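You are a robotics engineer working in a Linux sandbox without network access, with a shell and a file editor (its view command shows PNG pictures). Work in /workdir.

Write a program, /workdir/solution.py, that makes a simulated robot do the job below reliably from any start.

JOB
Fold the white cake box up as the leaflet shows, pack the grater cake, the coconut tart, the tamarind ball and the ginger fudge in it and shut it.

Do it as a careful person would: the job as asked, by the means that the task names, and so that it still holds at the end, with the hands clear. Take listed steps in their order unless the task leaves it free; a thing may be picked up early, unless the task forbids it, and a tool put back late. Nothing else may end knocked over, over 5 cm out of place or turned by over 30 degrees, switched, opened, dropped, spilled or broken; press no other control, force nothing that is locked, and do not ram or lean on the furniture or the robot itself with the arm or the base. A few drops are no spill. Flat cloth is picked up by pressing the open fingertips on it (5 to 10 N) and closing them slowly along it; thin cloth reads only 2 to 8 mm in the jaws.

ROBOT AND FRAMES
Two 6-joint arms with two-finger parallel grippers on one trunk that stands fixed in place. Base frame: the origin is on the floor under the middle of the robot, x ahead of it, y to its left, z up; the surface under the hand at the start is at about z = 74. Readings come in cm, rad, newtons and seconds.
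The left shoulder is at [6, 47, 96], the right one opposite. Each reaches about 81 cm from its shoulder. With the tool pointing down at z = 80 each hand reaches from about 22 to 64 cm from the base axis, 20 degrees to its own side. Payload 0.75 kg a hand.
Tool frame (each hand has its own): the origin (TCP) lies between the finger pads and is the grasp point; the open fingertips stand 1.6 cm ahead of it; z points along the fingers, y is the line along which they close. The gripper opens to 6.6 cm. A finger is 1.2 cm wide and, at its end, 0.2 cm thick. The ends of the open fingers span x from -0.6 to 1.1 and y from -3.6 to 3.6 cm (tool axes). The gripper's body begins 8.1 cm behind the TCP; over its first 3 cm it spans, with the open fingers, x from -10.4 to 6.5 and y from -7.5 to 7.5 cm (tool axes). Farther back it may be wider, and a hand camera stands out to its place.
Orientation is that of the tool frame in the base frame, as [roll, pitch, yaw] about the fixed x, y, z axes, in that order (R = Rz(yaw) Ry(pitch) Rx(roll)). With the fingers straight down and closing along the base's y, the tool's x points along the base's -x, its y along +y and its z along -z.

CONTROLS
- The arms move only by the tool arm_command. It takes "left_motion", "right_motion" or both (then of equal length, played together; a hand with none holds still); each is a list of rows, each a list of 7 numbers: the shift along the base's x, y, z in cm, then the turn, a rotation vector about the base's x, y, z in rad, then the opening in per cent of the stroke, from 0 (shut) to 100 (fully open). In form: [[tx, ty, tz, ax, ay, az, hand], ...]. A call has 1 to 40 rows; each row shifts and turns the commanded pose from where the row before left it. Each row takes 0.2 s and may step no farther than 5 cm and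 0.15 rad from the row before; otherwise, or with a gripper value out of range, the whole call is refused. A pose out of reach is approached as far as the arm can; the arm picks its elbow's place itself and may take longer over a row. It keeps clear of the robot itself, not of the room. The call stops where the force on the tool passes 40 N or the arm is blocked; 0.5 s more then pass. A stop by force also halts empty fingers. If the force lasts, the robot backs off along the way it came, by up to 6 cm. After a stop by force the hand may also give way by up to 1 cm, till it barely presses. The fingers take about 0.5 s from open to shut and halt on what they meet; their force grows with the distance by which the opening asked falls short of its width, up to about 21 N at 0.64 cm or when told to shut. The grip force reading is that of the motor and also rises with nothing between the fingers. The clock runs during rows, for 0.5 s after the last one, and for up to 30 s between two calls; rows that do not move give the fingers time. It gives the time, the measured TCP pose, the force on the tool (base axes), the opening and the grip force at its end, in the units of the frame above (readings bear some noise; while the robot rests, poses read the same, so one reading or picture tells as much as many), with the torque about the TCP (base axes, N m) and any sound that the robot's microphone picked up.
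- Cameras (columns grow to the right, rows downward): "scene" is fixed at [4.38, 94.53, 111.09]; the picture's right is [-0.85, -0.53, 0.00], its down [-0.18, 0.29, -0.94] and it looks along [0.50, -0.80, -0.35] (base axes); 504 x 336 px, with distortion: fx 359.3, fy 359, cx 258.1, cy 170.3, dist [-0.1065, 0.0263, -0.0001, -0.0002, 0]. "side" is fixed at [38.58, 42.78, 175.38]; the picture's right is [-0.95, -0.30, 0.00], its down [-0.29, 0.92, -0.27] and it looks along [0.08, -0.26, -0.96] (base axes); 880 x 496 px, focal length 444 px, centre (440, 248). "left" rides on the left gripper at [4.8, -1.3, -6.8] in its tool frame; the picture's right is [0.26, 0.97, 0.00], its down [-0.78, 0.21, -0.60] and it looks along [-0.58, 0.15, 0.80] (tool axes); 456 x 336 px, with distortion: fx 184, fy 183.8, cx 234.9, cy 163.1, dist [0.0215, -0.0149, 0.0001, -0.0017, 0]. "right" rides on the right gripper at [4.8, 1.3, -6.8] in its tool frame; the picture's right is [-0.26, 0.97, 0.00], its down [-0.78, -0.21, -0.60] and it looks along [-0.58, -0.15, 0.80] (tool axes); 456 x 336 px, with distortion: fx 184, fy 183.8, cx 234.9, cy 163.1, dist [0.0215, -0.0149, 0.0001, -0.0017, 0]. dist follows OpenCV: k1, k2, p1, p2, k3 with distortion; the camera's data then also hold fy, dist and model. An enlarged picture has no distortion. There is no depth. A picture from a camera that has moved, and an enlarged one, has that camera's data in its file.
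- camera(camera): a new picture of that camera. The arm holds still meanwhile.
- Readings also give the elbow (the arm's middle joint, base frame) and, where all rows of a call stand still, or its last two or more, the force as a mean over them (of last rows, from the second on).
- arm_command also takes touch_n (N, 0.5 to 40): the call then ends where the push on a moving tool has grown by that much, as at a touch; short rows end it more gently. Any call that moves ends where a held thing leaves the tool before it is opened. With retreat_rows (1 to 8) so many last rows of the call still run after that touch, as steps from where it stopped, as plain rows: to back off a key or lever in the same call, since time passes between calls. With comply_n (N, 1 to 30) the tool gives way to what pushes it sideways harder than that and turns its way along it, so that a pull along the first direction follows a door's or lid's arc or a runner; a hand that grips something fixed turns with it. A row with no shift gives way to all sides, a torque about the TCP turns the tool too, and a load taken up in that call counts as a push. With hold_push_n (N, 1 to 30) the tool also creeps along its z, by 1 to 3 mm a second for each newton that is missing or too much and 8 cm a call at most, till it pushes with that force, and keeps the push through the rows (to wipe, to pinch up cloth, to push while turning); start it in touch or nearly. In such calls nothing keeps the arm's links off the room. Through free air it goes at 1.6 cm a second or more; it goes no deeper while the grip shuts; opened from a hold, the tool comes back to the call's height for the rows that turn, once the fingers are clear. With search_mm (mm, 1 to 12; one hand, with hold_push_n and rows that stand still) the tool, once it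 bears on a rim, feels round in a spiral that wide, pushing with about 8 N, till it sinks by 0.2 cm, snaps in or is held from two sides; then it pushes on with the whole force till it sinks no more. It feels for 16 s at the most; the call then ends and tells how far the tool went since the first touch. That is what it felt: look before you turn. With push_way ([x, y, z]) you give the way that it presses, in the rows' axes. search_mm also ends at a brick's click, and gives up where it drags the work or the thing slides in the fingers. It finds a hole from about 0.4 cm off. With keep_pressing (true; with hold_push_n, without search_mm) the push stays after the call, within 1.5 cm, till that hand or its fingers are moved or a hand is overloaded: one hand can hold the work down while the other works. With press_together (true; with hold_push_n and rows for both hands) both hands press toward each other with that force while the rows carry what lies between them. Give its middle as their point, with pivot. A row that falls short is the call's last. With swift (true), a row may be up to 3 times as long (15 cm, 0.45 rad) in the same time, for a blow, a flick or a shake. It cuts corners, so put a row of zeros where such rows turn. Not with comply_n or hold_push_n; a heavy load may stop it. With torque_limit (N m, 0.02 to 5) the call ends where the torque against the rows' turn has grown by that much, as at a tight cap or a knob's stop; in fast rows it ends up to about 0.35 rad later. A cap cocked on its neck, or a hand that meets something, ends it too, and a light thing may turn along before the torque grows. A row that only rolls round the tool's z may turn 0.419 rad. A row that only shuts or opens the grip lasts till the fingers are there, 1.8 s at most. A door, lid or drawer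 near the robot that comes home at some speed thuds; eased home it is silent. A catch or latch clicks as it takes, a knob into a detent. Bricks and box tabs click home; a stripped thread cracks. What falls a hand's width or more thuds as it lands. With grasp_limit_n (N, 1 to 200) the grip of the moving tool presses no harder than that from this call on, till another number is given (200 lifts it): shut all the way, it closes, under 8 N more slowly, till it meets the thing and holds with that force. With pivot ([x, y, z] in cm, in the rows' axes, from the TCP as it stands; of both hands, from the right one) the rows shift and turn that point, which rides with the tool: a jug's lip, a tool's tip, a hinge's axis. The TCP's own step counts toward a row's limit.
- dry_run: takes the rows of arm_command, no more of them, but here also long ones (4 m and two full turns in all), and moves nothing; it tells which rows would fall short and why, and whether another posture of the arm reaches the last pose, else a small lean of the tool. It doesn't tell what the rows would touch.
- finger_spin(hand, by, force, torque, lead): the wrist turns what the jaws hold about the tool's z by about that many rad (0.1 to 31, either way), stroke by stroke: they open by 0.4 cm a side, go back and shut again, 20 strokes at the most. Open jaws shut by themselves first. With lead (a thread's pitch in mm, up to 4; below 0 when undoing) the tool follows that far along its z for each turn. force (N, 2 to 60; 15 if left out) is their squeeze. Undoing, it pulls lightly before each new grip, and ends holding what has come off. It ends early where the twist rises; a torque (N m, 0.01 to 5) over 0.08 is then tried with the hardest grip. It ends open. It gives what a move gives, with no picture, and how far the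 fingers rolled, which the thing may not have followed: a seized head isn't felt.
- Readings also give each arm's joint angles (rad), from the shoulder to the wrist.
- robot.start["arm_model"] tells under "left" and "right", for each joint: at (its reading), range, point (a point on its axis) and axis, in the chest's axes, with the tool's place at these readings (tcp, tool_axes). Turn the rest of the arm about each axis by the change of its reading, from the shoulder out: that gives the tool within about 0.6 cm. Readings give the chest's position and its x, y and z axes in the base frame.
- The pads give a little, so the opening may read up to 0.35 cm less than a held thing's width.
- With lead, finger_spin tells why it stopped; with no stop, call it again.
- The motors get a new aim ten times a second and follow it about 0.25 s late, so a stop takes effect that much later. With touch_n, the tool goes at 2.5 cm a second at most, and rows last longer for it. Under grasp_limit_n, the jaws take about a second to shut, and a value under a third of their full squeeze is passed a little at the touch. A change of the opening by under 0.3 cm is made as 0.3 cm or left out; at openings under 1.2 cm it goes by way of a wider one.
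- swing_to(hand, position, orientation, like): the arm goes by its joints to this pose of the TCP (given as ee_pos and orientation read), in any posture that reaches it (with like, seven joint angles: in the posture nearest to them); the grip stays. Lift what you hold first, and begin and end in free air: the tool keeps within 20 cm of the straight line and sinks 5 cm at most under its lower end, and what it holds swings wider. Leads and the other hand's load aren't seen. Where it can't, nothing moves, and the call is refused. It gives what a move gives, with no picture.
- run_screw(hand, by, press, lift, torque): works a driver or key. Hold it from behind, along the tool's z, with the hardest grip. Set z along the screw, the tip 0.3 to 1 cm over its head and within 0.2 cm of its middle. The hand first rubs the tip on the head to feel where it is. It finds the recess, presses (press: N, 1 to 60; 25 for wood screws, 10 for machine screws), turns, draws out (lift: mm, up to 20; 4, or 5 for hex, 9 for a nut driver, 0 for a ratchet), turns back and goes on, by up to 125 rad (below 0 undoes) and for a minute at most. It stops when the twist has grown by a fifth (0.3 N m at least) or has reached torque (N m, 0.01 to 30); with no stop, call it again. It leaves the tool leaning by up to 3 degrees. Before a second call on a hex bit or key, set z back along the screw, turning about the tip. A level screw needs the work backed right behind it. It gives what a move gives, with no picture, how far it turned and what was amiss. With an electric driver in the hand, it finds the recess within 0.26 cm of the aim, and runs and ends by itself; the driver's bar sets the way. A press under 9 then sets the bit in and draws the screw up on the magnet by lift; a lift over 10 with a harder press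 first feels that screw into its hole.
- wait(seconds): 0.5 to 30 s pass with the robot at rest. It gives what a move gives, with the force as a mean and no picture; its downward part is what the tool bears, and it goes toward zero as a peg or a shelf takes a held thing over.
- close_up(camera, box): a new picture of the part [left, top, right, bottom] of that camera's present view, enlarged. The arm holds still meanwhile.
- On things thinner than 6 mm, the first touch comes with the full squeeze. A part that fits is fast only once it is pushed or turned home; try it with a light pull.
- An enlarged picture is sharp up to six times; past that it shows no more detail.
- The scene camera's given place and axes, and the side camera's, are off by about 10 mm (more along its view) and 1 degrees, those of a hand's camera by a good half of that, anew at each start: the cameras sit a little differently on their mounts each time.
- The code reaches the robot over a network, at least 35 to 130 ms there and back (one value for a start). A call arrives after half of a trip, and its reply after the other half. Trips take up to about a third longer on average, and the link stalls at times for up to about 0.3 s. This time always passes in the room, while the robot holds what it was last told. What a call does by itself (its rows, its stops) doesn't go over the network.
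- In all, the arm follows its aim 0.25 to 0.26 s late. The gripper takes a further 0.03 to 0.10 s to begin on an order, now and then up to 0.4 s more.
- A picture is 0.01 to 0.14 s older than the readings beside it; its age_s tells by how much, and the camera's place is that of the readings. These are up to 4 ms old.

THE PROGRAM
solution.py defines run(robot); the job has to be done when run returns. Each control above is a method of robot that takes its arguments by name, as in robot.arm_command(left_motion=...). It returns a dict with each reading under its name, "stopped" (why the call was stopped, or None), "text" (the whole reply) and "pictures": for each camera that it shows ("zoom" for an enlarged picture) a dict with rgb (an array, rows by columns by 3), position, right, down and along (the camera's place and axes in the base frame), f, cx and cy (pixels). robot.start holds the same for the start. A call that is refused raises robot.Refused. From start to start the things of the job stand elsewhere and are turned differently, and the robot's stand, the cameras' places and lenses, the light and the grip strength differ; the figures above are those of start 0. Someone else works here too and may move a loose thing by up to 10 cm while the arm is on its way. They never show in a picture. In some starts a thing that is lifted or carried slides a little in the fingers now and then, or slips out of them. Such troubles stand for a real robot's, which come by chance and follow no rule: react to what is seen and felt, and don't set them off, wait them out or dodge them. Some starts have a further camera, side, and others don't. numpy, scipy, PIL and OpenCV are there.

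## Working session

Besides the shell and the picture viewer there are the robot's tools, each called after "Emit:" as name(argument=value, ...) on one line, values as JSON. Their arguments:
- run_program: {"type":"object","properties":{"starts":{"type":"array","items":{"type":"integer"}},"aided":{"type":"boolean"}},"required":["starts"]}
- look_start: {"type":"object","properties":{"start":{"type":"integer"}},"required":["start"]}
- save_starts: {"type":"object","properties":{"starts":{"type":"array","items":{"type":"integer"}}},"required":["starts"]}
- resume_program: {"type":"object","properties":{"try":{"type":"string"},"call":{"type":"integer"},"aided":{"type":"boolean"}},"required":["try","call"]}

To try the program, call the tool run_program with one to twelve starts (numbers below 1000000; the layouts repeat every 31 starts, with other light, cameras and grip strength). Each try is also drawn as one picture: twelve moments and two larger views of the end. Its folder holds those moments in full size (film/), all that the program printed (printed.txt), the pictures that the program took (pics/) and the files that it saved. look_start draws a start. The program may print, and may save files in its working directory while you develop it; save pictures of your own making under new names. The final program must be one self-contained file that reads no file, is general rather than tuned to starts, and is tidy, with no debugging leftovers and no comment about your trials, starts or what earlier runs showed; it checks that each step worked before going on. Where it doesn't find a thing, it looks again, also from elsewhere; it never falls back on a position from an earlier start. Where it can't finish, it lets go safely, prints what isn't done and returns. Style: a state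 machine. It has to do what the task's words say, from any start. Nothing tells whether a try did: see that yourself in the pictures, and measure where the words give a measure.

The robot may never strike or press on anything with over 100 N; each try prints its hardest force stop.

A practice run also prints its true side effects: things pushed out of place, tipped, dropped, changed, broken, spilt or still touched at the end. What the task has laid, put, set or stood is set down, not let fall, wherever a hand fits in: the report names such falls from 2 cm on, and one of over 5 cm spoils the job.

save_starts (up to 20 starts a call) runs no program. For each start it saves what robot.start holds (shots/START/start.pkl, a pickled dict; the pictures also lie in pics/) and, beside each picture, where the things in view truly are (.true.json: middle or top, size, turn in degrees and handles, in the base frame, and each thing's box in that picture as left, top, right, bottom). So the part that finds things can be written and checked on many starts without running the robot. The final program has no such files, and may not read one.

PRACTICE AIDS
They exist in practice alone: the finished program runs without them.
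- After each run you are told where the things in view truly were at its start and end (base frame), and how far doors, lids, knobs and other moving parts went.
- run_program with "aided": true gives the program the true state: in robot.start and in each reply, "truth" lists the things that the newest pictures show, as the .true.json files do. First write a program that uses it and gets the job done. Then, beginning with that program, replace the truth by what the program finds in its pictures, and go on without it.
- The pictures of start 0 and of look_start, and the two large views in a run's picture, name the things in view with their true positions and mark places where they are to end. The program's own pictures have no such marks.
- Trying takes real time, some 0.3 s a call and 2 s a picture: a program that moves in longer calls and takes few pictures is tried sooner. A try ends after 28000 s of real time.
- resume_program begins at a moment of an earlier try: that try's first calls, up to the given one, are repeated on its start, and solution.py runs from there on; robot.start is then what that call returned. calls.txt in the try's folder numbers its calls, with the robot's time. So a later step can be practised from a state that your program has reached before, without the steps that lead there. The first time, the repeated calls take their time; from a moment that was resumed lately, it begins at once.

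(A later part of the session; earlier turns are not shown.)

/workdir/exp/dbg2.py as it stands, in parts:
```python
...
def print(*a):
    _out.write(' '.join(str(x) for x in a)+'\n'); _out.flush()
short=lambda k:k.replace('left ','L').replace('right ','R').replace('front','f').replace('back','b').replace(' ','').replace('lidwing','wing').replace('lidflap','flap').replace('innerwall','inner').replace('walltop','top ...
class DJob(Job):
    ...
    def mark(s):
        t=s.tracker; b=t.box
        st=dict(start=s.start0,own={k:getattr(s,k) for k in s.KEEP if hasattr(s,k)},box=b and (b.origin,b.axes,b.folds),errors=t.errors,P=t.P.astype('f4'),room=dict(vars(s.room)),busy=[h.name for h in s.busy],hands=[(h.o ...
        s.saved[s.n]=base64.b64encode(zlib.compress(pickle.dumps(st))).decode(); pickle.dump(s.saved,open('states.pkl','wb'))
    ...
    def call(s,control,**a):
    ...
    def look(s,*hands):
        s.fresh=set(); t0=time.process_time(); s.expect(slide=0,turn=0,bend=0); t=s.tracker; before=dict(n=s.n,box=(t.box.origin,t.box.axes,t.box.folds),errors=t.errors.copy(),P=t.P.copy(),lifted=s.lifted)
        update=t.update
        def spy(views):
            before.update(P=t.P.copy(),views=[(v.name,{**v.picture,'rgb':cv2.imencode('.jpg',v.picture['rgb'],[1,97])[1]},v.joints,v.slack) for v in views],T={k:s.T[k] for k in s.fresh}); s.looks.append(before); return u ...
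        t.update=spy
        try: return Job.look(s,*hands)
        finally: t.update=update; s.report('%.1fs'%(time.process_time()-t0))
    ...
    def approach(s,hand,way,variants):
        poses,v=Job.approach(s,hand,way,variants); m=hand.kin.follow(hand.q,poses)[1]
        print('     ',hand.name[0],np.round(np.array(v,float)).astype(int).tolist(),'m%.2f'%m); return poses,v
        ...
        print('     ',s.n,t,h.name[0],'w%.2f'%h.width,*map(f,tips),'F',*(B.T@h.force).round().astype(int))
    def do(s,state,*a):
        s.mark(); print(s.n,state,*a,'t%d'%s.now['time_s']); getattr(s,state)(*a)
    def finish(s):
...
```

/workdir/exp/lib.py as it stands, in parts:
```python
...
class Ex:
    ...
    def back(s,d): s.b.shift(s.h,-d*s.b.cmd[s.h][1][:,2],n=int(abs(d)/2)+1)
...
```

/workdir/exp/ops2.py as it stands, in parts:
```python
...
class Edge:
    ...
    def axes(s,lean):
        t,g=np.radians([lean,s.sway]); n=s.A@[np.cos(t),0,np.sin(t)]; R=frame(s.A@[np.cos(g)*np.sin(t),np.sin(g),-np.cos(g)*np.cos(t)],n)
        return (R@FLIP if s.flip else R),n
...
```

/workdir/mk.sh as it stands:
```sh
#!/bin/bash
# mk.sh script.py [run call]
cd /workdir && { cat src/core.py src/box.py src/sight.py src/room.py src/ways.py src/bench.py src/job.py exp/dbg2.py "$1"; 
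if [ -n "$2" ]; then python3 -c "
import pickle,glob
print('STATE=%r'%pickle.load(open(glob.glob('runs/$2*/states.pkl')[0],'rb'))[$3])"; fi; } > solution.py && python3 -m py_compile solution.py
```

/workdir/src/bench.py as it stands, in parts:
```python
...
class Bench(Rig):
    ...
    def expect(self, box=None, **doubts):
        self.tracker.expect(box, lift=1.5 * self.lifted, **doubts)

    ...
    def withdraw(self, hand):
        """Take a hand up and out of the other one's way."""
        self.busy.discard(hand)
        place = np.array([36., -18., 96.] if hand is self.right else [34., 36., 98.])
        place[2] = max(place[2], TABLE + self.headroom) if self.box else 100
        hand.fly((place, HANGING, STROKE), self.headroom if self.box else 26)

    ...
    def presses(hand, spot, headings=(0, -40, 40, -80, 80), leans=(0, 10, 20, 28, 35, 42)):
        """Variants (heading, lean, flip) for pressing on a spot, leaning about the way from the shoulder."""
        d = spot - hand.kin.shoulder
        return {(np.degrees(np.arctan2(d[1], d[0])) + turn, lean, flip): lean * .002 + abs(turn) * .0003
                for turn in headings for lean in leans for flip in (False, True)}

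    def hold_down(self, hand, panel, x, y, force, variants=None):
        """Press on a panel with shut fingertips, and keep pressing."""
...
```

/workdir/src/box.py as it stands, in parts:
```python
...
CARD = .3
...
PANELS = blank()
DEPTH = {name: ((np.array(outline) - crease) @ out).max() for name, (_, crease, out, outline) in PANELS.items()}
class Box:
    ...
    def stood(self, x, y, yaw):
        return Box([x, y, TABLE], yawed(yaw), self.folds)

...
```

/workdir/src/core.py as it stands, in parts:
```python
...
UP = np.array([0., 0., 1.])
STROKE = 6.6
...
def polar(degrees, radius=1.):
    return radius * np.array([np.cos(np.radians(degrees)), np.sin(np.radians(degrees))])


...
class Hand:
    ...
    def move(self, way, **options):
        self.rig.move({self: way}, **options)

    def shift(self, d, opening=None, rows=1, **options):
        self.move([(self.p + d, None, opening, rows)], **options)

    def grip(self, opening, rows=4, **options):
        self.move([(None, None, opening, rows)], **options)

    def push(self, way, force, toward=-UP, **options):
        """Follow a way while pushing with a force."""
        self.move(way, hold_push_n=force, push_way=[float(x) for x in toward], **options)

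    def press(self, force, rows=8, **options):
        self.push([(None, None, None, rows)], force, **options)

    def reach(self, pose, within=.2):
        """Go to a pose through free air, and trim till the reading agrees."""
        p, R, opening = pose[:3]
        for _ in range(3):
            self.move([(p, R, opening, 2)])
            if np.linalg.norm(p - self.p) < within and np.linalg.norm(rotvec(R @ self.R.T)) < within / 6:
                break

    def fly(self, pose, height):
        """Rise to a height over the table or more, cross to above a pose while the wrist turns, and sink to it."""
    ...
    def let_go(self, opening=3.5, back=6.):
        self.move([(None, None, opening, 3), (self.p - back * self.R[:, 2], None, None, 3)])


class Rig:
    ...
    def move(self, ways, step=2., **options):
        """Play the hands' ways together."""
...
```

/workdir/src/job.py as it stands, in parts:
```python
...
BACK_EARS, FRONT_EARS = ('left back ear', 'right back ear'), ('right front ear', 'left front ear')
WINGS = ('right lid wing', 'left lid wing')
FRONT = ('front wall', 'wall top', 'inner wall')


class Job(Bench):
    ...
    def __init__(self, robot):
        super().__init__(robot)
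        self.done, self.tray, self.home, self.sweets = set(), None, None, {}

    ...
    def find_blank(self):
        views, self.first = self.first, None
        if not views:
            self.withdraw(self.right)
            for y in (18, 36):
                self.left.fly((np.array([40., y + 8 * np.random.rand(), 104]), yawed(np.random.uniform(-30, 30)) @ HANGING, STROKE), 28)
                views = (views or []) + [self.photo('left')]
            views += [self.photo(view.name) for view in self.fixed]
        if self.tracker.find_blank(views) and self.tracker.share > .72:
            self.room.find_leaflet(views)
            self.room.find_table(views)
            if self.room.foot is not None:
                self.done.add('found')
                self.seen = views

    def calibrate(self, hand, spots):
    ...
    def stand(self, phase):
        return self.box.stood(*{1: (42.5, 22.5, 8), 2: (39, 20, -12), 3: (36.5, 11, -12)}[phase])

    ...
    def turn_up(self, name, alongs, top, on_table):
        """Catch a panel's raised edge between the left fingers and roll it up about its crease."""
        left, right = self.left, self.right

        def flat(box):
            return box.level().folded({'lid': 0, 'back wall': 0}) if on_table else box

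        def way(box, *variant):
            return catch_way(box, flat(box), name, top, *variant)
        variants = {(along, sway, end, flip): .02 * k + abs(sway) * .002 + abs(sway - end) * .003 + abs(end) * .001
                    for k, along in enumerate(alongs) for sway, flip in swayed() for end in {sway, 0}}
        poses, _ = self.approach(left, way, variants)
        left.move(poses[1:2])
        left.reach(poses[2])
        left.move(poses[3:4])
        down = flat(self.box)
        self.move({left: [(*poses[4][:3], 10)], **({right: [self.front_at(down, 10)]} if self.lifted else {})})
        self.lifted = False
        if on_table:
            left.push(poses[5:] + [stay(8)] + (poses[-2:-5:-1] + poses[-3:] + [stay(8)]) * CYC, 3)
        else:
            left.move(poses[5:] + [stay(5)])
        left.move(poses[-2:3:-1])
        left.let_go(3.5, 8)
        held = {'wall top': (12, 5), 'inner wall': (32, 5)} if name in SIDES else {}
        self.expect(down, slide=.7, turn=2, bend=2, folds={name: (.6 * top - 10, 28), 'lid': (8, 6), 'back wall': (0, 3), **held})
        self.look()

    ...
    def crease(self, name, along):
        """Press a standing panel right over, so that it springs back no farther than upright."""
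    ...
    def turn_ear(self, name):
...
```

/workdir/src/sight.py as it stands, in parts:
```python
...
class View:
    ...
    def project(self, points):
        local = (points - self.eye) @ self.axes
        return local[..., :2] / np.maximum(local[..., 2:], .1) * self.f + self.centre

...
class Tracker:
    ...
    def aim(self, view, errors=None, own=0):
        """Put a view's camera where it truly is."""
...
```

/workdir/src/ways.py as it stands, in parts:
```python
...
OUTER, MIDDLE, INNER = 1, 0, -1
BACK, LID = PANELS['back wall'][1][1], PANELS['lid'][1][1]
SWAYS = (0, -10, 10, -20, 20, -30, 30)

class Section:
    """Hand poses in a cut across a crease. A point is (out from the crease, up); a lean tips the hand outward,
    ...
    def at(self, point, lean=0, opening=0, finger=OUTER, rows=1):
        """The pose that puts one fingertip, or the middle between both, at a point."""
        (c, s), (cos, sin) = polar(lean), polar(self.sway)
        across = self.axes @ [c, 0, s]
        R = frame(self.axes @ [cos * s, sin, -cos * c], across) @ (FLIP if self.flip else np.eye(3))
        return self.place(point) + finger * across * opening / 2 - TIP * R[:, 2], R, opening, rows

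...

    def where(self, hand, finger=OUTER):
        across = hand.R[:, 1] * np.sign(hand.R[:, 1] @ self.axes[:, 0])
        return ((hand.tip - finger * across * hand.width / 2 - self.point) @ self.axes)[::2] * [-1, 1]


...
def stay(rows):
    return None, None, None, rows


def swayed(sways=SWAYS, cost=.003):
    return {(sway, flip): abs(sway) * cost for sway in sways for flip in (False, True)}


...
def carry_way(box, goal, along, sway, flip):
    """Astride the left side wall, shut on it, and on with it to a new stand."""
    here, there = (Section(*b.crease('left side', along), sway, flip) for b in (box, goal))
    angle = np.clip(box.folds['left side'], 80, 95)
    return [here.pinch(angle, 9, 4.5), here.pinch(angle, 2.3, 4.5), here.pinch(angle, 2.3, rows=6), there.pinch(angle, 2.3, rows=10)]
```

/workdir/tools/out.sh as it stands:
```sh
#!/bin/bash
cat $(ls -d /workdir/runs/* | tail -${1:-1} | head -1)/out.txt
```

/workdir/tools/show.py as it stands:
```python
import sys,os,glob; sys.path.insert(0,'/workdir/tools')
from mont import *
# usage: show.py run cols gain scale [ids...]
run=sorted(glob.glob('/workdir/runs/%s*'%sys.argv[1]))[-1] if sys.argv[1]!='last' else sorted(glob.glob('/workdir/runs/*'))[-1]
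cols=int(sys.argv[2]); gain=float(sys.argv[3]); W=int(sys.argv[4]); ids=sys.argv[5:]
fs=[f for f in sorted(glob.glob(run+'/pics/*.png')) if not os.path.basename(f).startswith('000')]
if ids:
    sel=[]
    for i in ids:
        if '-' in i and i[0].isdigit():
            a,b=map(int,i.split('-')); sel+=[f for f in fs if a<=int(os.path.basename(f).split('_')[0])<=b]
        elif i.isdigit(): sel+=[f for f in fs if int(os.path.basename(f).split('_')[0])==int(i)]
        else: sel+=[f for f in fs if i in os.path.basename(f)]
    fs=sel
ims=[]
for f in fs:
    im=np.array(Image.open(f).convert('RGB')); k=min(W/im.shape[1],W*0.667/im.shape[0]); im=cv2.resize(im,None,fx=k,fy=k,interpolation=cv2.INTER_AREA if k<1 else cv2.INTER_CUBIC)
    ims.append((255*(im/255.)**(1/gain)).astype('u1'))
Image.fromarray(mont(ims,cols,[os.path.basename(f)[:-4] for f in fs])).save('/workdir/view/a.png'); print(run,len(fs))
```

```bash
cd /workdir; python3 - <<'E'
import re
p='src/job.py'; s=open(p).read()
s=s.replace("(poses[-2:-5:-1] + poses[-3:] + [stay(8)]) * CYC","poses[-2:-5:-1] + poses[-3:] + [stay(8)]")
s=s.replace("self.done, self.tray, self.home, self.sweets = set(), None, None, {}","self.done, self.tray, self.home, self.sweets, self.grasp = set(), None, None, {}, None")
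s=s.replace("""                self.done.add('found')
                self.seen = views
""","""                self.done.add('found')
""")
s+='''
    def release_front(self):
        self.right.let_go(4, 5)
        self.grasp = None
        self.withdraw(self.right)
        self.expect(slide=.5, turn=2, folds={'wall top': (6, 6), 'inner wall': (12, 10)})
        self.look()

    # ------------------------------------------------------------ the front

    def carry(self, goal):
        """Slide the box to a new stand by its left side."""
        left = self.left

        def way(box, *variant):
            return carry_way(box, goal, *variant)
        variants = {(along, sway, flip): abs(along - 3) * .01 + abs(sway) * .003 for along in (3, 0) for sway, flip in swayed(SWAYS[:5])}
        poses, _ = self.approach(left, way, variants)
        left.reach(poses[1], .3)
        left.move(poses[2:])
        left.reach(poses[3], .3)
        left.let_go(3.5, 8)
        self.expect(self.box.stood(*goal.origin[:2], goal.yaw), slide=1, turn=4, bend=2)
        self.look()

    def stand_off(self):
        """Bring the left hand over the lid, where it leaves the front to the right hand."""
        self.busy.discard(self.left)
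        self.left.fly((self.box.at(0, 14, self.headroom + 7), self.left.R, STROKE), self.headroom)

    def turn_front_ear(self, name):
        """Turn an ear in while the right hand keeps the front wall flat under it."""
        side, yaw = np.sign(PANELS[name][3][1][0]), self.box.yaw
        self.stand_off()
        variants = {(yaw + 88 - 12 * side + turn, lean, flip): abs(turn) * .003 + abs(lean - 30) * .005
                    for turn in (0, -15, 15) for lean in (30, 36, 42) for flip in (False, True)}
        self.hold_down(self.right, 'front wall', -4.7 * side, -12.5, 8, variants)
        self.turn_ear(name)
        self.stand_off()
        self.busy.discard(self.right)
        self.right.shift(8 * UP)

    def lift_front(self):
        """Scoop up the flat front with the right hand while the left one holds the base."""
        right = self.right
        self.hold_down(self.left, 'base', 0, 4.5, 12, self.presses(self.left, self.box.at(0, 4.5), leans=(10, 20, 28)))
        poses, _ = self.approach(right, scoop_way, swayed())
        right.reach(poses[1], .3)
        right.press(3, 6)
        right.push([(right.p + self.box.axes @ [0, 2.4, 0], None, None, 10)], 1.5)
        right.move(poses[2:-2] + [stay(8)])
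        right.move(poses[-2:])
        self.busy.clear()
        self.left.shift(12 * UP)
        self.withdraw(right)
        self.expect(slide=.5, turn=2, folds={'front wall': (45, 15), 'wall top': (8, 10), 'inner wall': (10, 12)})
        self.look()
'''
open(p,'w').write(s)
p='src/ways.py'; s=open(p).read()
s+='''

def scoop_way(box, sway, flip):
    """Under the edge of the flat front with the open fingers, up with it, and back."""
    cut, length = Section(*box.crease('front wall'), sway, flip), 10.2
    points = [(length + 1.7, 7), (length + 1.7, .4)] + [polar(a, length) - polar(48, .9) for a in (9, 15, 25, 35, 47)]
    points += [polar(58, 9), polar(73, 8.4), polar(88, 7.8), polar(98, 7.5), (8, 6.5), (12, 11.5)]
    return [cut.at(point, 42, 6.5, rows=2) for point in points]
'''
open(p,'w').write(s)
p='exp/dbg2.py'; s=open(p).read()
s=s.replace("    def do(s,state,*a):","""    def peek(s,text='',*names):
        s.fresh=set(); b=s.box; v=s.fixed[-1]; s.tracker.aim(v); c=v.project(b.at(0,getattr(s,'peekY',-6),3)); r=getattr(s,'peekR',55); r=s.call('close_up',camera=v.name,box=[int(x) for x in (c[0]-r*1.3,c[1]-r,c[0]+r*1.3,c[1]+r)])
        print('      peek',s.n,text,*['%s=%s'%(short(k),s.T[k].get('now') if k in s.fresh else '?') for k in names or FRONT],'box',np.round(s.T['box']['centre'][:2],1),s.T['box']['yaw'])
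    def do(s,state,*a):""")
s=s.replace("print(s.n,state,*a,'t%d'","print(s.n,state,*[x for x in a if not isinstance(x,Box)],'t%d'")
open(p,'w').write(s)
E
cat > exp/s3.py <<'E'
def script(j):
    for e in BACK_EARS: j.do('turn_ear',e)
    j.do('soften_back'); j.do('release_front'); j.do('carry',j.stand(2))
    for e in FRONT_EARS: j.do('turn_front_ear',e)
    j.verbose='r'; j.do('lift_front')
E
./mk.sh exp/s3.py 120 238; ls runs | tail -3
```

```text
118_start0
119_start0
120_start0
```

Emit:
resume_program(try="120_start0", call=238, aided=true)

```text
start 0: the program ran to its end; ended at 513 s after 141 calls; force stops 0; side effects: none; picture: runs/121_start0/film.png
truly, at the start (base frame, cm): white cake box middle [41.0, 19.8, 74.1], turned 17.0 degrees; grater cake middle [45.0, -8.2, 75.5], turned -69.0 degrees; white cake box inside top [41.0, 19.9, 74.3], turned 17.0 degrees; coconut tart middle [47.3, -15.9, 75.4], turned -73.0 degrees; tamarind ball middle [53.0, -5.7, 75.7], turned -73.0 degrees; ginger fudge middle [55.4, -13.4, 75.4], turned 7.0 degrees; white cake box left side middle [30.9, 16.7, 74.1], turned to 0.0 degrees (shut 90.0, open 0.0); white cake box left front ear middle [34.1, 5.9, 74.1], turned to -0.0 degrees (shut 90.0, open 0.0); white cake box front wall middle [44.2, 9.1, 74.1], turned to -0.0 degrees (shut 90.0, open 0.0); white cake box wall top middle [45.0, 6.4, 74.1], turned to -0.0 degrees (shut 90.0, open 0.0); white cake box left back ear middle [27.7, 27.3, 74.1], turned to 0.0 degrees (shut 90.0, open 0.0); cooling tray middle [50.2, -10.8, 74.6], turned -73.0 degrees; white cake box inner wall middle [45.8, 3.8, 74.1], turned to 0.0 degrees (shut 90.0, open 0.0); white cake box back wall middle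 [37.9, 30.4, 74.1], turned to -0.0 degrees (shut 90.0, open 0.0); white cake box right side middle [51.2, 22.8, 74.1], turned to 0.0 degrees (shut 90.0, open 0.0); white cake box right front ear middle [54.4, 12.0, 74.1], turned to -0.0 degrees (shut 90.0, open 0.0)
truly, at the end (base frame, cm): white cake box middle [39.0, 21.3, 74.1], turned -8.0 degrees; grater cake middle [45.0, -8.2, 75.5], turned -69.0 degrees; white cake box inside top [39.0, 21.5, 74.3], turned -8.0 degrees; coconut tart middle [47.3, -15.9, 75.4], turned -73.0 degrees; tamarind ball middle [53.0, -5.7, 75.7], turned -73.0 degrees; ginger fudge middle [55.4, -13.4, 75.4], turned 7.0 degrees; white cake box left back ear middle [34.3, 30.7, 77.0], turned to 83.5 degrees (shut 90.0, open 0.0); white cake box right back ear middle [46.0, 29.0, 77.0], turned to 85.3 degrees (shut 90.0, open 0.0); white cake box left side middle [30.5, 22.5, 76.6], turned to 80.0 degrees (shut 90.0, open 0.0); white cake box back wall middle [40.5, 32.3, 74.5], turned to 8.9 degrees (shut 90.0, open 0.0); white cake box right side middle [47.5, 20.2, 76.6], turned to 80.3 degrees (shut 90.0, open 0.0); white cake box left front ear middle [32.2, 13.6, 77.1], turned to 85.9 degrees (shut 90.0, open 0.0); white cake box right front ear middle [43.5, 12.0, 77.1], turned to 84.5 degrees (shut 90.0, open 0.0); white cake box front wall middle [37.6, 11.1, 76.0], turned to 47.5 degrees (shut 90.0, open 0.0); white cake box lid middle [41.8, 42.3, 77.7], turned to 11.2 degrees (shut 90.0, open 0.0); white cake box wall top middle [37.4, 9.2, 78.0], turned to 1.4 degrees (shut 90.0, open 0.0)
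truly, parts that move: white cake box left side turns from 90 (shut) to 0 (open) degrees: 0 at the start, 0 to 139.8 on the way, 80 at the end; white cake box left front ear turns from 90 (shut) to 0 (open) degrees: -0 at the start, -10.9 to 153.9 on the way, 85.9 at the end; white cake box front wall turns from 90 (shut) to 0 (open) degrees: -0 at the start, -2.2 to 93.3 on the way, 47.5 at the end; white cake box wall top turns from 90 (shut) to 0 (open) degrees: -0 at the start, -6.5 to 14.8 on the way, 1.4 at the end; white cake box left back ear turns from 90 (shut) to 0 (open) degrees: 0 at the start, -10.9 to 151.5 on the way, 83.5 at the end; white cake box inner wall turns from 90 (shut) to 0 (open) degrees: 0 at the start, -4.9 to 40.3 on the way, 12.4 at the end; white cake box back wall turns from 90 (shut) to 0 (open) degrees: -0 at the start, -1.5 to 55.8 on the way, 8.9 at the end; white cake box right side turns from 90 (shut) to 0 (open) degrees: 0 at the start, 0 to 139.5 on the way, 80.3 at the end
```

```bash
cd /workdir; tools/out.sh
```

```text
238 turn_ear left back ear t299
   243 0.88 0.4s (42.9 22.1 10) d[-0.5 -0.3 -0. ] 0 top=13/8 inner=33/39 lid=12/11 Lside=81/81 Rside=82/?
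      l [0, 0, 0] m0.30
   253 0.90 2.0s (43.1 21.9 10) d[-0.5 -0.3 -0. ] 0 inner=33/40 Lbear=84/84
253 turn_ear right back ear t324
   258 0.90 0.3s (43.2 21.9 10) d[-0.4 -0.3 -0. ] 0 inner=32/40
      l [0, 0, 1] m0.47
   268 0.88 1.9s (43.0 21.9 11) d[-0.4 -0.3 -0. ] -0 inner=32/40 Rbear=87/86
268 soften_back t348
   273 0.88 0.4s (43.0 21.9 11) d[-0.5 -0.3 -0. ] -0 inner=32/40
      l [-79, 20, 0] m0.40
   283 0.89 1.1s (42.9 21.9 9) d[-0.4 -0.3 -0. ] 0 top=14/12 inner=31/32 bwall=7/6
283 release_front t368
   288 0.91 1.1s (42.8 22.5 9) d[-0.5 -0.3  0. ] -0 top=4/? inner=5/?
288 carry t375
   292 0.90 0.6s (42.8 22.5 9) d[-0.5 -0.3  0.1] -0
      l [3, 0, 0] m0.31
   300 0.89 0.5s (38.9 20.1 -11) d[-0.5 -0.2  0. ] -0
300 turn_front_ear right front ear t394
   306 0.83 0.8s (38.9 20.0 -11) d[-0.5 -0.3  0.1] -0 inner=5/12
      r [65, 30, 1] m0.25
   315 0.82 0.4s (39.1 20.7 -11) d[-0.6 -0.2 -0. ] -0 bwall=10/?
      l [15, 0, 1] m0.21
   326 0.88 2.0s (38.6 21.3 -8) d[-0.4 -0.3 -0.1] -0 Rfear=86/84
328 turn_front_ear left front ear t438
   334 0.88 0.3s (38.4 21.0 -8) d[-0.4 -0.2 -0.1] -0
      r [77, 36, 0] m0.25
   343 0.87 0.3s (38.6 21.4 -8) d[-0.4 -0.2 -0.1] -1
      l [0, 0, 0] m0.06
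   353 0.87 2.2s (38.4 21.7 -7) d[-0.5 -0.2 -0.1] 0 Lfear=88/86
355 lift_front t480
   360 0.88 0.3s (38.3 21.3 -8) d[-0.5 -0.2 -0.1] -1
      l [-32, 10, 1] m0.30
      364  r w6.49 (-0.3 -20.7 7.5) (-0.3 -15.8 11.8) F 1 1 3
   368 0.88 0.3s (38.6 21.1 -8) d[-0.4 -0.2  0.1] -1
      369  r w6.49 (0.0 -20.6 6.9) (0.1 -15.7 11.3) F 2 1 4
      r [0, 0] m0.21
      370  r w6.49 (0.0 -20.5 0.5) (-0.0 -15.7 4.9) F -4 -8 4
      371  r w6.46 (0.0 -20.1 0.1) (0.0 -15.4 4.5) F -4 -8 7
      372  r w6.49 (0.1 -18.1 0.2) (0.1 -13.3 4.5) F -5 -10 7
      373  r w6.56 (0.1 -7.7 6.6) (0.1 -2.8 10.9) F -8 -20 4
      374  r w6.49 (-0.3 -20.3 11.7) (-0.3 -15.5 16.1) F 5 11 -6
      376  r w6.49 (3.4 -42.0 21.3) (2.5 -35.6 21.4) F 1 3 -4
   379 0.89 1.9s (38.5 21.1 -8) d[-0.5 -0.2  0.1] -0 fwall=49/48 inner=6/?
END 379
```

```bash
cd /workdir; python3 - <<'E'
p='src/ways.py'; s=open(p).read()
s=s.replace('''    def where(self, hand, finger=OUTER):
        across = hand.R[:, 1] * np.sign(hand.R[:, 1] @ self.axes[:, 0])
        return ((hand.tip - finger * across * hand.width / 2 - self.point) @ self.axes)[::2] * [-1, 1]
''','''    def local(self, place):
        return ((place - self.point) @ self.axes)[::2] * [-1, 1]

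    def where(self, hand, finger=OUTER):
        across = hand.R[:, 1] * np.sign(hand.R[:, 1] @ self.axes[:, 0])
        return self.local(hand.tip - finger * across * hand.width / 2)
''')
s+='''

def roll_way(box, sway, flip):
    """Astride the inner wall, shut on it, up with the front wall and on over the top."""
    cut, hold = Section(*box.crease('front wall'), sway, flip), 2.8
    point = cut.local(box.at(0, PANELS['inner wall'][1][1] - hold, CARD / 2, 'inner wall'))
    finger = np.clip(sum(box.folds[name] for name in FRONT), 68, 135)
    way = [cut.at(point + polar(finger, d), 90 - finger, w, MIDDLE, n) for d, w, n in ((7, 5, 1), (0, 5, 1), (0, 0, 8))]
    for wall, inner in ((60, 78), (75, 90), (86, 100), (88, 115), (88, 128), (88, 140)):
        point = polar(wall, DEPTH['front wall']) + polar(inner, DEPTH['wall top'] + hold) + [0, CARD / 2]
        way.append(cut.at(point, 90 - max(inner, finger), 0, MIDDLE, 2))
    return way
'''
s=s.replace("SWAYS = (0, -10, 10, -20, 20, -30, 30)","FRONT = ('front wall', 'wall top', 'inner wall')\nSWAYS = (0, -10, 10, -20, 20, -30, 30)")
open(p,'w').write(s)
p='src/job.py'; s=open(p).read()
s=s.replace("FRONT = ('front wall', 'wall top', 'inner wall')\n","")
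open(p,'w').write(s)
E
cat > exp/s4.py <<'E'
def script(j):
    left=j.left; j.peekY=-7; j.peekR=45
    poses,v=j.approach(left,roll_way,swayed((0,-10,10)))
    j.verbose='l'
    left.reach(poses[1],.3); left.move(poses[2:3]); j.peek('pinched')
    left.move(poses[3:6]); j.peek('up'); left.push(poses[6:],3); j.peek('rolled'); j.mark()
    cut=Section(*j.box.crease('front wall'),*v); H=cut.where(left,MIDDLE)-polar(142,2.8); print('H',H)
    F1=lambda th,lean,w,rows=3:cut.at(H+polar(th,2.8)+[0,.6*min(1,(lean+50)/50)],lean,w,OUTER,rows)
    left.move([F1(147,-45,1.2),F1(157,-30,3),F1(168,-10,4.2),F1(180,14,4.2)]); j.peek('level')
    left.move([F1(180,14,0,6),F1(180,0,0)]); j.peek('shut'); j.mark()
    o=cut.where(left,INNER)[0]; F2=lambda dy,z,lean,w,rows:cut.at((o+dy,z+.55),lean,w,INNER,rows)
    left.move([F2(0,5.2,-32,0,5),F2(0,5.2,-32,5.5,12),F2(0,5,-15,5.5,3),F2(.1,4.7,0,5.5,3),F2(.1,4.7,0,3.4,6)]); j.peek('astride'); j.mark()
    o=cut.where(left)[0]; F3=lambda z,w,rows=3,lean=0:cut.at((o,z+.55),lean,w,OUTER,rows)
    left.move([F3(3.9,2.9),F3(3.3,2.4),F3(2.8,1.8)]); j.peek('V')
    left.move([F3(2.6,2.4),F3(1.3,2.4,6)]); j.peek('low')
    left.move([F3(1.3,0,10),stay(4)]); j.peek('squeezed')
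    for lean in (10,-10):
        left.move([cut.at(cut.where(left),lean,0,OUTER,6)]); j.peek('lean')
    left.grip(4,4); j.peek('open')
E
./mk.sh exp/s4.py 121 379
```

```text
(no output)
```

Emit:
resume_program(try="121_start0", call=379, aided=true)

```text
start 0: the program ran to its end; ended at 551 s after 30 calls; force stops 0; side effects: sweet box front is still touched; sweet box inner is still touched; picture: runs/122_start0/film.png
truly, at the start (base frame, cm): white cake box middle [41.0, 19.8, 74.1], turned 17.0 degrees; grater cake middle [45.0, -8.2, 75.5], turned -69.0 degrees; white cake box inside top [41.0, 19.9, 74.3], turned 17.0 degrees; coconut tart middle [47.3, -15.9, 75.4], turned -73.0 degrees; tamarind ball middle [53.0, -5.7, 75.7], turned -73.0 degrees; ginger fudge middle [55.4, -13.4, 75.4], turned 7.0 degrees; white cake box left side middle [30.9, 16.7, 74.1], turned to 0.0 degrees (shut 90.0, open 0.0); white cake box left front ear middle [34.1, 5.9, 74.1], turned to -0.0 degrees (shut 90.0, open 0.0); white cake box front wall middle [44.2, 9.1, 74.1], turned to -0.0 degrees (shut 90.0, open 0.0); white cake box wall top middle [45.0, 6.4, 74.1], turned to -0.0 degrees (shut 90.0, open 0.0); white cake box left back ear middle [27.7, 27.3, 74.1], turned to 0.0 degrees (shut 90.0, open 0.0); cooling tray middle [50.2, -10.8, 74.6], turned -73.0 degrees; white cake box inner wall middle [45.8, 3.8, 74.1], turned to 0.0 degrees (shut 90.0, open 0.0); white cake box back wall middle [37.9, 30.4, 74.1], turned to -0.0 degrees (shut 90.0, open 0.0); white cake box right side middle [51.2, 22.8, 74.1], turned to 0.0 degrees (shut 90.0, open 0.0); white cake box right front ear middle [54.4, 12.0, 74.1], turned to -0.0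 degrees (shut 90.0, open 0.0)
truly, at the end (base frame, cm): white cake box middle [39.5, 26.0, 74.1], turned -8.0 degrees; grater cake middle [45.0, -8.2, 75.5], turned -69.0 degrees; white cake box inside top [39.5, 26.2, 74.3], turned -8.0 degrees; coconut tart middle [47.3, -15.9, 75.4], turned -73.0 degrees; tamarind ball middle [53.0, -5.7, 75.7], turned -73.0 degrees; ginger fudge middle [55.4, -13.4, 75.4], turned 7.0 degrees; white cake box inner wall middle [37.6, 11.2, 78.2], turned to 26.8 degrees (shut 90.0, open 0.0); white cake box wall top middle [37.7, 12.5, 75.8], turned to 21.2 degrees (shut 90.0, open 0.0); white cake box front wall middle [38.1, 15.1, 74.9], turned to 16.6 degrees (shut 90.0, open 0.0); white cake box left front ear middle [32.7, 18.3, 77.1], turned to 85.0 degrees (shut 90.0, open 0.0); white cake box right front ear middle [44.0, 16.7, 77.1], turned to 83.5 degrees (shut 90.0, open 0.0); white cake box left side middle [31.0, 27.2, 76.6], turned to 79.8 degrees (shut 90.0, open 0.0); white cake box right side middle [48.0, 24.9, 76.6], turned to 79.9 degrees (shut 90.0, open 0.0); white cake box right back ear middle [46.5, 33.8, 77.0], turned to 84.9 degrees (shut 90.0, open 0.0); white cake box left back ear middle [34.8, 35.4, 77.0], turned to 83.1 degrees (shut 90.0, open 0.0); white cake box back wall middle [41.0, 37.0, 74.5], turned to 8.2 degrees (shut 90.0, open 0.0)
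truly, parts that move: white cake box left side turns from 90 (shut) to 0 (open) degrees: 0 at the start, 0 to 81.4 on the way, 79.8 at the end; white cake box left front ear turns from 90 (shut) to 0 (open) degrees: -0 at the start, -1.4 to 153.9 on the way, 85 at the end; white cake box front wall turns from 90 (shut) to 0 (open) degrees: -0 at the start, -2 to 93.3 on the way, 16.6 at the end; white cake box wall top turns from 90 (shut) to 0 (open) degrees: -0 at the start, -6.5 to 47.8 on the way, 21.2 at the end; white cake box left back ear turns from 90 (shut) to 0 (open) degrees: 0 at the start, -1 to 151.5 on the way, 83.1 at the end; white cake box inner wall turns from 90 (shut) to 0 (open) degrees: 0 at the start, -4.9 to 48.2 on the way, 26.8 at the end; white cake box back wall turns from 90 (shut) to 0 (open) degrees: -0 at the start, -0.4 to 55.8 on the way, 8.2 at the end; white cake box right side turns from 90 (shut) to 0 (open) degrees: 0 at the start, 0 to 82 on the way, 79.9 at the end
```

```bash
cd /workdir; tools/out.sh; cat tools/pics.py; ls runs/122*/pics | head -50
```

```text
   383 0.86 0.7s (38.6 21.1 -8) d[-0.4 -0.2  0. ] 0 fwall=49/48 inner=5/12 bwall=10/? lid=10/? Lside=80/80 Lfear=87/86 Lbear=84/84 Rside=80/80 Rfear=86/84 Rbear=86/85
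      l [0, 0] m0.26
      385  l w5.03 (-0.0 -15.9 6.1) (-0.1 -11.3 8.0) F 12 -15 -2
      386  l w0.20 (0.2 -13.7 6.7) F -3 5 2
      peek 387 pinched fwall=46.6 top=3.7 inner=16.7 box [39.  21.2] -8.0
      388  l w0.20 (-0.3 -8.5 8.8) F 10 -9 -2
      peek 389 up fwall=74.0 top=4.7 inner=19.1 box [38.7 22.4] -8.0
      390  l w0.20 (-0.1 -6.5 7.3) F 1 -2 8
      peek 391 rolled fwall=78.6 top=14.5 inner=48.2 box [38.9 22.4] -8.0
H [0.06 5.55]
      392  l w4.15 (-0.0 -5.5 5.6) (-0.0 -1.5 6.6) F -9 8 1
      peek 393 level fwall=48.3 top=1.5 inner=20.9 box [39.5 29.3] -6.0
      394  l w0.20 (-0.0 -5.8 6.1) F 9 -8 -2
      peek 395 shut fwall=45.4 top=6.8 inner=36.0 box [39.7 28.1] -8.0
      396  l w3.43 (-0.0 -9.2 5.2) (-0.1 -5.8 5.2) F 9 -9 -3
      peek 397 astride fwall=48.3 top=1.4 inner=25.4 box [39.4 26.9] -7.0
      398  l w1.80 (0.1 -9.3 3.4) (0.1 -7.5 3.4) F -9 9 2
      peek 399 V fwall=37.0 top=2.3 inner=28.7 box [39.4 26.7] -7.0
      400  l w2.41 (-0.2 -9.1 2.1) (-0.2 -6.7 2.1) F 1 -3 8
      peek 401 low fwall=27.1 top=6.1 inner=38.3 box [39.4 26.9] -7.0
      402  l w0.54 (0.1 -9.1 1.8) F -6 8 6
      peek 403 squeezed fwall=18.6 top=29.6 inner=43.2 box [39.5 25.8] -7.0
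      404  l w0.48 (0.1 -9.3 1.7) F -9 11 5
      peek 405 lean fwall=17.2 top=27.2 inner=38.6 box [39.6 25.6] -8.0
      406  l w0.44 (-0.0 -9.6 1.8) F 9 -6 0
      peek 407 lean fwall=16.8 top=47.8 inner=38.2 box [39.5 25.2] -8.0
      408  l w3.98 (-0.0 -11.7 2.1) (-0.1 -7.7 1.4) F 9 -6 -3
      peek 409 open fwall=16.6 top=21.2 inner=26.8 box [39.5 26. ] -8.0
END 409
import sys,glob,json,os,subprocess
# shows the scene close-ups and hand pictures of the last run
run=sorted(glob.glob('/workdir/runs/*'))[-1]; ids=[]
for f in sorted(glob.glob(run+'/pics/*.png')):
    b=os.path.basename(f); n=b.split('_')[0]
    if n=='000' or 'side' in b or 'scene' in b: continue
    if 'zoom' in b:
        j=json.load(open(f[:-4]+'.json'))
        if j['position'][2]>150: continue
    ids.append(str(int(n)))
a=sys.argv[1:]+['4','1.4','320'][len(sys.argv)-1:]
if len(a)>3: ids=ids[int(a[3]):(int(a[4]) if len(a)>4 else None)]
subprocess.run(['python3','/workdir/tools/show.py','last',*a[:3],*ids])
430_left.json
430_left.png
432_zoom.json
432_zoom.png
433_zoom.json
433_zoom.png
434_left.json
434_left.png
438_zoom.json
438_zoom.png
440_zoom.json
440_zoom.png
442_zoom.json
442_zoom.png
445_zoom.json
445_zoom.png
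447_zoom.json
447_zoom.png
449_zoom.json
449_zoom.png
451_zoom.json
451_zoom.png
453_zoom.json
453_zoom.png
455_zoom.json
455_zoom.png
457_zoom.json
457_zoom.png
459_zoom.json
459_zoom.png
461_zoom.json
461_zoom.png
```

```bash
cd /workdir; python3 - <<'E'
p='src/ways.py'; s=open(p).read()
s=s.replace('''    for wall, inner in ((60, 78), (75, 90), (86, 100), (88, 115), (88, 128), (88, 140)):
''','''    for wall, inner in ((60, 78), (74, 90), (84, 104), (92, 118), (98, 131), (102, 143), (104, 154)):
''')
open(p,'w').write(s)
E
cat > exp/s4.py <<'E'
def script(j):
    left=j.left; j.peekY=-7; j.peekR=45
    poses,v=j.approach(left,roll_way,swayed((0,-10,10,-20,20)))
    j.verbose='l'
    left.reach(poses[1],.3); left.move(poses[2:3])
    left.move(poses[3:5]); j.peek('up'); left.push(poses[5:7],4); j.peek('on'); left.push(poses[7:],4); j.peek('rolled'); j.mark(); print(left.q)
    cut=Section(*j.box.crease('front wall'),*v); H=cut.where(left,MIDDLE)-polar(154,2.8); print('H',H)
    F1=lambda th,lean,w,rows=3:cut.at(H+polar(th,2.8)+[0,.4],lean,w,OUTER,rows)
    left.move([F1(163,-50,1.2),F1(170,-30,3),F1(176,-10,4.2),F1(180,14,4.2)]); j.peek('level')
    left.move([F1(180,14,0,6),F1(180,0,0)]); j.peek('shut'); j.mark()
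E
./mk.sh exp/s4.py 121 379
```

```text
(no output)
```

Emit:
resume_program(try="121_start0", call=379, aided=true)

```text
start 0: the program ran to its end; ended at 531 s after 17 calls; force stops 0; side effects: sweet box inner is still touched; picture: runs/123_start0/film.png
truly, at the start (base frame, cm): white cake box middle [41.0, 19.8, 74.1], turned 17.0 degrees; grater cake middle [45.0, -8.2, 75.5], turned -69.0 degrees; white cake box inside top [41.0, 19.9, 74.3], turned 17.0 degrees; coconut tart middle [47.3, -15.9, 75.4], turned -73.0 degrees; tamarind ball middle [53.0, -5.7, 75.7], turned -73.0 degrees; ginger fudge middle [55.4, -13.4, 75.4], turned 7.0 degrees; white cake box left side middle [30.9, 16.7, 74.1], turned to 0.0 degrees (shut 90.0, open 0.0); white cake box left front ear middle [34.1, 5.9, 74.1], turned to -0.0 degrees (shut 90.0, open 0.0); white cake box front wall middle [44.2, 9.1, 74.1], turned to -0.0 degrees (shut 90.0, open 0.0); white cake box wall top middle [45.0, 6.4, 74.1], turned to -0.0 degrees (shut 90.0, open 0.0); white cake box left back ear middle [27.7, 27.3, 74.1], turned to 0.0 degrees (shut 90.0, open 0.0); cooling tray middle [50.2, -10.8, 74.6], turned -73.0 degrees; white cake box inner wall middle [45.8, 3.8, 74.1], turned to 0.0 degrees (shut 90.0, open 0.0); white cake box back wall middle [37.9, 30.4, 74.1], turned to -0.0 degrees (shut 90.0, open 0.0); white cake box right side middle [51.2, 22.8, 74.1], turned to 0.0 degrees (shut 90.0, open 0.0); white cake box right front ear middle [54.4, 12.0, 74.1], turned to -0.0 degrees (shut 90.0, open 0.0)
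truly, at the end (base frame, cm): white cake box middle [38.8, 23.2, 74.1], turned -9.0 degrees; grater cake middle [45.0, -8.2, 75.5], turned -69.0 degrees; white cake box inside top [38.8, 23.4, 74.3], turned -9.0 degrees; coconut tart middle [47.3, -15.9, 75.4], turned -73.0 degrees; tamarind ball middle [53.0, -5.7, 75.7], turned -73.0 degrees; ginger fudge middle [55.4, -13.4, 75.4], turned 7.0 degrees; white cake box inner wall middle [37.8, 16.8, 79.7], turned to 53.6 degrees (shut 90.0, open 0.0); white cake box wall top middle [37.5, 14.2, 79.3], turned to 41.4 degrees (shut 90.0, open 0.0); white cake box front wall middle [37.5, 14.3, 76.6], turned to 82.8 degrees (shut 90.0, open 0.0); white cake box right front ear middle [43.1, 14.0, 77.0], turned to 88.1 degrees (shut 90.0, open 0.0); white cake box left front ear middle [32.0, 15.7, 77.0], turned to 88.0 degrees (shut 90.0, open 0.0); white cake box right side middle [47.3, 21.9, 76.6], turned to 80.8 degrees (shut 90.0, open 0.0); white cake box left side middle [30.4, 24.5, 76.6], turned to 80.8 degrees (shut 90.0, open 0.0); white cake box right back ear middle [45.9, 30.8, 77.0], turned to 85.2 degrees (shut 90.0, open 0.0); white cake box left back ear middle [34.3, 32.6, 77.0], turned to 83.4 degrees (shut 90.0, open 0.0); white cake box back wall middle [40.5, 34.2, 74.6], turned to 9.7 degrees (shut 90.0, open 0.0)
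truly, parts that move: white cake box left side turns from 90 (shut) to 0 (open) degrees: 0 at the start, 0 to 80.8 on the way, 80.8 at the end; white cake box left front ear turns from 90 (shut) to 0 (open) degrees: -0 at the start, -0 to 105.8 on the way, 88 at the end; white cake box front wall turns from 90 (shut) to 0 (open) degrees: -0 at the start, -0 to 92.9 on the way, 82.8 at the end; white cake box wall top turns from 90 (shut) to 0 (open) degrees: -0 at the start, -0 to 41.4 on the way, 41.4 at the end; white cake box left back ear turns from 90 (shut) to 0 (open) degrees: 0 at the start, 0 to 83.5 on the way, 83.4 at the end; white cake box inner wall turns from 90 (shut) to 0 (open) degrees: 0 at the start, 0 to 53.6 on the way, 53.6 at the end; white cake box back wall turns from 90 (shut) to 0 (open) degrees: -0 at the start, -0 to 10 on the way, 9.7 at the end; white cake box right side turns from 90 (shut) to 0 (open) degrees: 0 at the start, 0 to 80.8 on the way, 80.8 at the end
```

```bash
cd /workdir; tools/out.sh
```

```text
   383 0.87 0.8s (38.6 21.1 -8) d[-0.4 -0.2  0. ] 0 fwall=49/48 inner=5/12 bwall=10/? lid=10/? Lside=80/80 Lfear=87/86 Lbear=84/84 Rside=80/80 Rfear=86/84 Rbear=86/85
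      l [0, 0] m0.26
      385  l w5.03 (-0.1 -15.8 5.8) (-0.1 -11.1 7.7) F 12 -17 -4
      386  l w0.20 (0.1 -13.6 6.8) F -12 15 2
      387  l w0.20 (-0.0 -10.3 8.7) F 10 -10 -2
      peek 388 up fwall=64.6 top=4.5 inner=18.5 box [38.9 21.9] -7.0
      389  l w0.20 (-0.2 -7.3 8.0) F 7 -5 3
      peek 390 on fwall=81.1 top=9.9 inner=28.3 box [38.9 22.1] -8.0
      391  l w0.20 (0.1 -4.2 6.8) F -8 -1 7
      peek 392 rolled fwall=92.9 top=23.8 inner=37.4 box [39.2 22.8] -8.0
[ 0.3   0.63  2.03  1.49  1.1  -1.02]
H [-1.92  5.6 ]
      393  l w4.22 (0.7 -3.9 6.2) (0.8 0.2 7.2) F -8 7 5
      peek 394 level fwall=92.5 top=38.7 inner=36.2 box [39.5 23.3] -8.0
      395  l w0.00 (-0.1 -3.8 5.8) F 9 -6 1
      peek 396 shut fwall=82.8 top=41.4 inner=53.6 box [38.8 23.2] -9.0
END 396
```

```bash
cd /workdir; cat > exp/s4.py <<'E'
def script(j):
    left=j.left; j.peekY=-7; j.peekR=45; j.verbose='l'; j.busy={left}
    j.expect(j.box.stood(*j.box.at(0,1.5)[:2],j.box.yaw),slide=1,turn=2,folds={'front wall':(86,7),'wall top':(42,10),'inner wall':(50,10)}); j.look(); j.mark()
    cut=Section(*j.box.crease('front wall'),0,False)
    o,z=cut.where(left,INNER); print(o,z); F2=lambda dy,z,lean,w,rows:cut.at((o+dy,z),lean,w,INNER,rows)
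    left.move([F2(0,5.6,-32,0,5),F2(0,5.6,-32,5.5,12),F2(0,5.4,-15,5.5,3),F2(0,4.9,0,5.5,3)]); j.peek('astride')
    F3=lambda z,w,rows=3,lean=0,o=.35:cut.at((o,z),lean,w,OUTER,rows)
    left.move([F3(4.7,3.3,7),F3(4.3,2.9)]); j.peek('held')
    left.move([F3(3.8,2.4),F3(3.3,1.8)]); j.peek('V')
    left.move([F3(3.1,2.4),F3(1.8,2.4,6)]); j.peek('low')
    left.move([F3(1.8,0,10),stay(4)]); j.peek('squeezed')
    for lean in (10,-10):
        left.move([cut.at(cut.where(left),lean,0,OUTER,6)]); j.peek('lean')
    left.grip(4,4); j.peek('open')
E
./mk.sh exp/s4.py 123 396
```

```text
(no output)
```

Emit:
resume_program(try="123_start0", call=396, aided=true)

```text
start 0: the program ran to its end; ended at 556 s after 19 calls; force stops 0; side effects: sweet box front is still touched; sweet box inner is still touched; picture: runs/124_start0/film.png
truly, at the start (base frame, cm): white cake box middle [41.0, 19.8, 74.1], turned 17.0 degrees; grater cake middle [45.0, -8.2, 75.5], turned -69.0 degrees; white cake box inside top [41.0, 19.9, 74.3], turned 17.0 degrees; coconut tart middle [47.3, -15.9, 75.4], turned -73.0 degrees; tamarind ball middle [53.0, -5.7, 75.7], turned -73.0 degrees; ginger fudge middle [55.4, -13.4, 75.4], turned 7.0 degrees; white cake box left side middle [30.9, 16.7, 74.1], turned to 0.0 degrees (shut 90.0, open 0.0); white cake box left front ear middle [34.1, 5.9, 74.1], turned to -0.0 degrees (shut 90.0, open 0.0); white cake box front wall middle [44.2, 9.1, 74.1], turned to -0.0 degrees (shut 90.0, open 0.0); white cake box wall top middle [45.0, 6.4, 74.1], turned to -0.0 degrees (shut 90.0, open 0.0); white cake box left back ear middle [27.7, 27.3, 74.1], turned to 0.0 degrees (shut 90.0, open 0.0); cooling tray middle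 [50.2, -10.8, 74.6], turned -73.0 degrees; white cake box inner wall middle [45.8, 3.8, 74.1], turned to 0.0 degrees (shut 90.0, open 0.0); white cake box back wall middle [37.9, 30.4, 74.1], turned to -0.0 degrees (shut 90.0, open 0.0); white cake box right side middle [51.2, 22.8, 74.1], turned to 0.0 degrees (shut 90.0, open 0.0); white cake box right front ear middle [54.4, 12.0, 74.1], turned to -0.0 degrees (shut 90.0, open 0.0)
truly, at the end (base frame, cm): white cake box middle [38.1, 21.5, 74.1], turned -8.0 degrees; grater cake middle [45.0, -8.2, 75.5], turned -69.0 degrees; white cake box inside top [38.1, 21.6, 74.3], turned -8.0 degrees; coconut tart middle [47.3, -15.9, 75.4], turned -73.0 degrees; tamarind ball middle [53.0, -5.7, 75.7], turned -73.0 degrees; ginger fudge middle [55.4, -13.4, 75.4], turned 7.0 degrees; white cake box inner wall middle [37.1, 14.8, 78.0], turned to 94.8 degrees (shut 90.0, open 0.0); white cake box front wall middle [36.8, 12.7, 76.6], turned to 86.2 degrees (shut 90.0, open 0.0); white cake box wall top middle [36.8, 12.8, 79.3], turned to 40.4 degrees (shut 90.0, open 0.0); white cake box right front ear middle [42.2, 12.4, 76.8], turned to 89.2 degrees (shut 90.0, open 0.0); white cake box left front ear middle [31.5, 14.0, 76.8], turned to 89.2 degrees (shut 90.0, open 0.0); white cake box right side middle [46.3, 20.2, 76.6], turned to 86.6 degrees (shut 90.0, open 0.0); white cake box left side middle [29.9, 22.7, 76.6], turned to 86.6 degrees (shut 90.0, open 0.0); white cake box right back ear middle [44.8, 29.1, 76.8], turned to 85.1 degrees (shut 90.0, open 0.0); white cake box left back ear middle [33.8, 30.8, 76.8], turned to 83.2 degrees (shut 90.0, open 0.0); white cake box back wall middle [39.7, 32.4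, 74.5], turned to 8.9 degrees (shut 90.0, open 0.0)
truly, parts that move: white cake box left side turns from 90 (shut) to 0 (open) degrees: 0 at the start, 0 to 87.9 on the way, 86.6 at the end; white cake box left front ear turns from 90 (shut) to 0 (open) degrees: -0 at the start, -0 to 105.8 on the way, 89.2 at the end; white cake box front wall turns from 90 (shut) to 0 (open) degrees: -0 at the start, -0 to 92.9 on the way, 86.2 at the end; white cake box wall top turns from 90 (shut) to 0 (open) degrees: -0 at the start, -0 to 60.5 on the way, 40.4 at the end; white cake box left back ear turns from 90 (shut) to 0 (open) degrees: 0 at the start, 0 to 83.5 on the way, 83.2 at the end; white cake box inner wall turns from 90 (shut) to 0 (open) degrees: 0 at the start, 0 to 120.3 on the way, 94.8 at the end; white cake box back wall turns from 90 (shut) to 0 (open) degrees: -0 at the start, -0 to 10 on the way, 8.9 at the end; white cake box right side turns from 90 (shut) to 0 (open) degrees: 0 at the start, 0 to 87.9 on the way, 86.6 at the end
```

```bash
cd /workdir; tools/out.sh
```

```text
   399 0.90 1.3s (38.4 23.0 -9) d[-0.4 -0.2  0.1] 0 fwall=85/83 top=38/41 inner=56/54 bwall=11/10 lid=11/? Lside=80/81 Lfear=87/88 Lbear=84/83 Rside=80/81 Rfear=86/88 Rbear=87/85
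-3.0540936302277872 5.800836319244301
      400  l w5.51 (0.1 -11.0 5.1) (0.0 -5.5 5.1) F -9 8 5
      peek 401 astride fwall=87.6 top=40.3 inner=63.2 box [38.4 22.9] -9.0
      402  l w3.09 (0.0 -9.3 4.5) (0.0 -6.2 4.5) F -9 6 10
      peek 403 held fwall=90.8 top=37.3 inner=77.2 box [38.4 22.7] -9.0
      404  l w2.35 (0.1 -9.4 3.9) (0.1 -7.1 3.9) F -10 7 17
      peek 405 V fwall=88.8 top=32.5 inner=104.4 box [38.4 22.7] -9.0
      406  l w2.55 (0.0 -9.1 1.6) (-0.0 -6.5 1.5) F 4 -7 14
      peek 407 low fwall=89.9 top=44.6 inner=111.8 box [38.3 23. ] -9.0
      408  l w0.85 (-0.3 -8.9 1.0) (-0.3 -8.1 1.0) F -8 7 1
      peek 409 squeezed fwall=90.5 top=59.1 inner=120.3 box [38.  23.1] -8.0
      410  l w0.85 (-0.0 -9.3 0.9) (-0.0 -8.5 1.1) F -10 9 4
      peek 411 lean fwall=90.5 top=59.8 inner=119.6 box [38.2 22.7] -8.0
      412  l w1.02 (0.1 -9.8 1.3) (0.1 -8.8 1.1) F 9 -6 2
      peek 413 lean fwall=90.5 top=60.5 inner=119.0 box [38.3 22.4] -8.0
      414  l w4.01 (-0.0 -11.3 1.5) (-0.0 -7.3 0.7) F 0 1 0
      peek 415 open fwall=86.2 top=40.4 inner=94.8 box [38.1 21.5] -8.0
END 415
```

```bash
cd /workdir; grep -l click runs/*/out.txt runs/*/printed.txt 2>/dev/null | head; for f in $(grep -l click runs/*/out.txt | head -2); do echo $f; cut -c1-260 $f; done; grep -l "squeezed" runs/0[5-7]*/out.txt
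```

```text
runs/082_start0/out.txt
runs/082_start0/out.txt
3 start A[-9.1  2.9] B[-7.3  2.9] l w1.8 tip [-0.3 -8.2  2.9] F [ 5 -4  2] [39.1, 21.7, 74.2] -5 0 Lbear=77 Lfear=90 Lside=90 Rbear=79 Rfear=90 Rside=90 fwall=89 innerwall=65 walltop=95
5 low A[-9.3  1.5] B[-6.8  1.5] l w2.4 tip [-0.2 -7.9  1.5] F [ 4 -4  9] [39.0, 21.6, 74.1] -4 0 innerwall=62 walltop=97
10 squeezed A[-9.6  1.4] B[-7.9  1.4] l w1.7 tip [-0.3 -8.2  1.4] F [-6  9  9] [39.0, 21.2, 74.1] -3 0 innerwall=89 walltop=79
13 lean A[-10.1   1.4] B[-9.   1.6] l w1.2 tip [-0.2 -8.5  1.5] F [-6 12  9] [38.7, 20.7, 74.5] -2 3 innerwall=105 walltop=70
  ! 15 heard: click, click
16 lean A[-10.8   1.3] B[-9.7  1.1] l w1.2 tip [-0.4 -8.8  1.2] F [10 -8  1] [38.3, 20.3, 74.2] -3 0 innerwall=100 walltop=80
19 open l w4.0 tip [-0.5 -8.9  1.1] F [ 7 -7 -3] [38.2, 20.3, 74.2] -3 0 
runs/078_start0/out.txt
```

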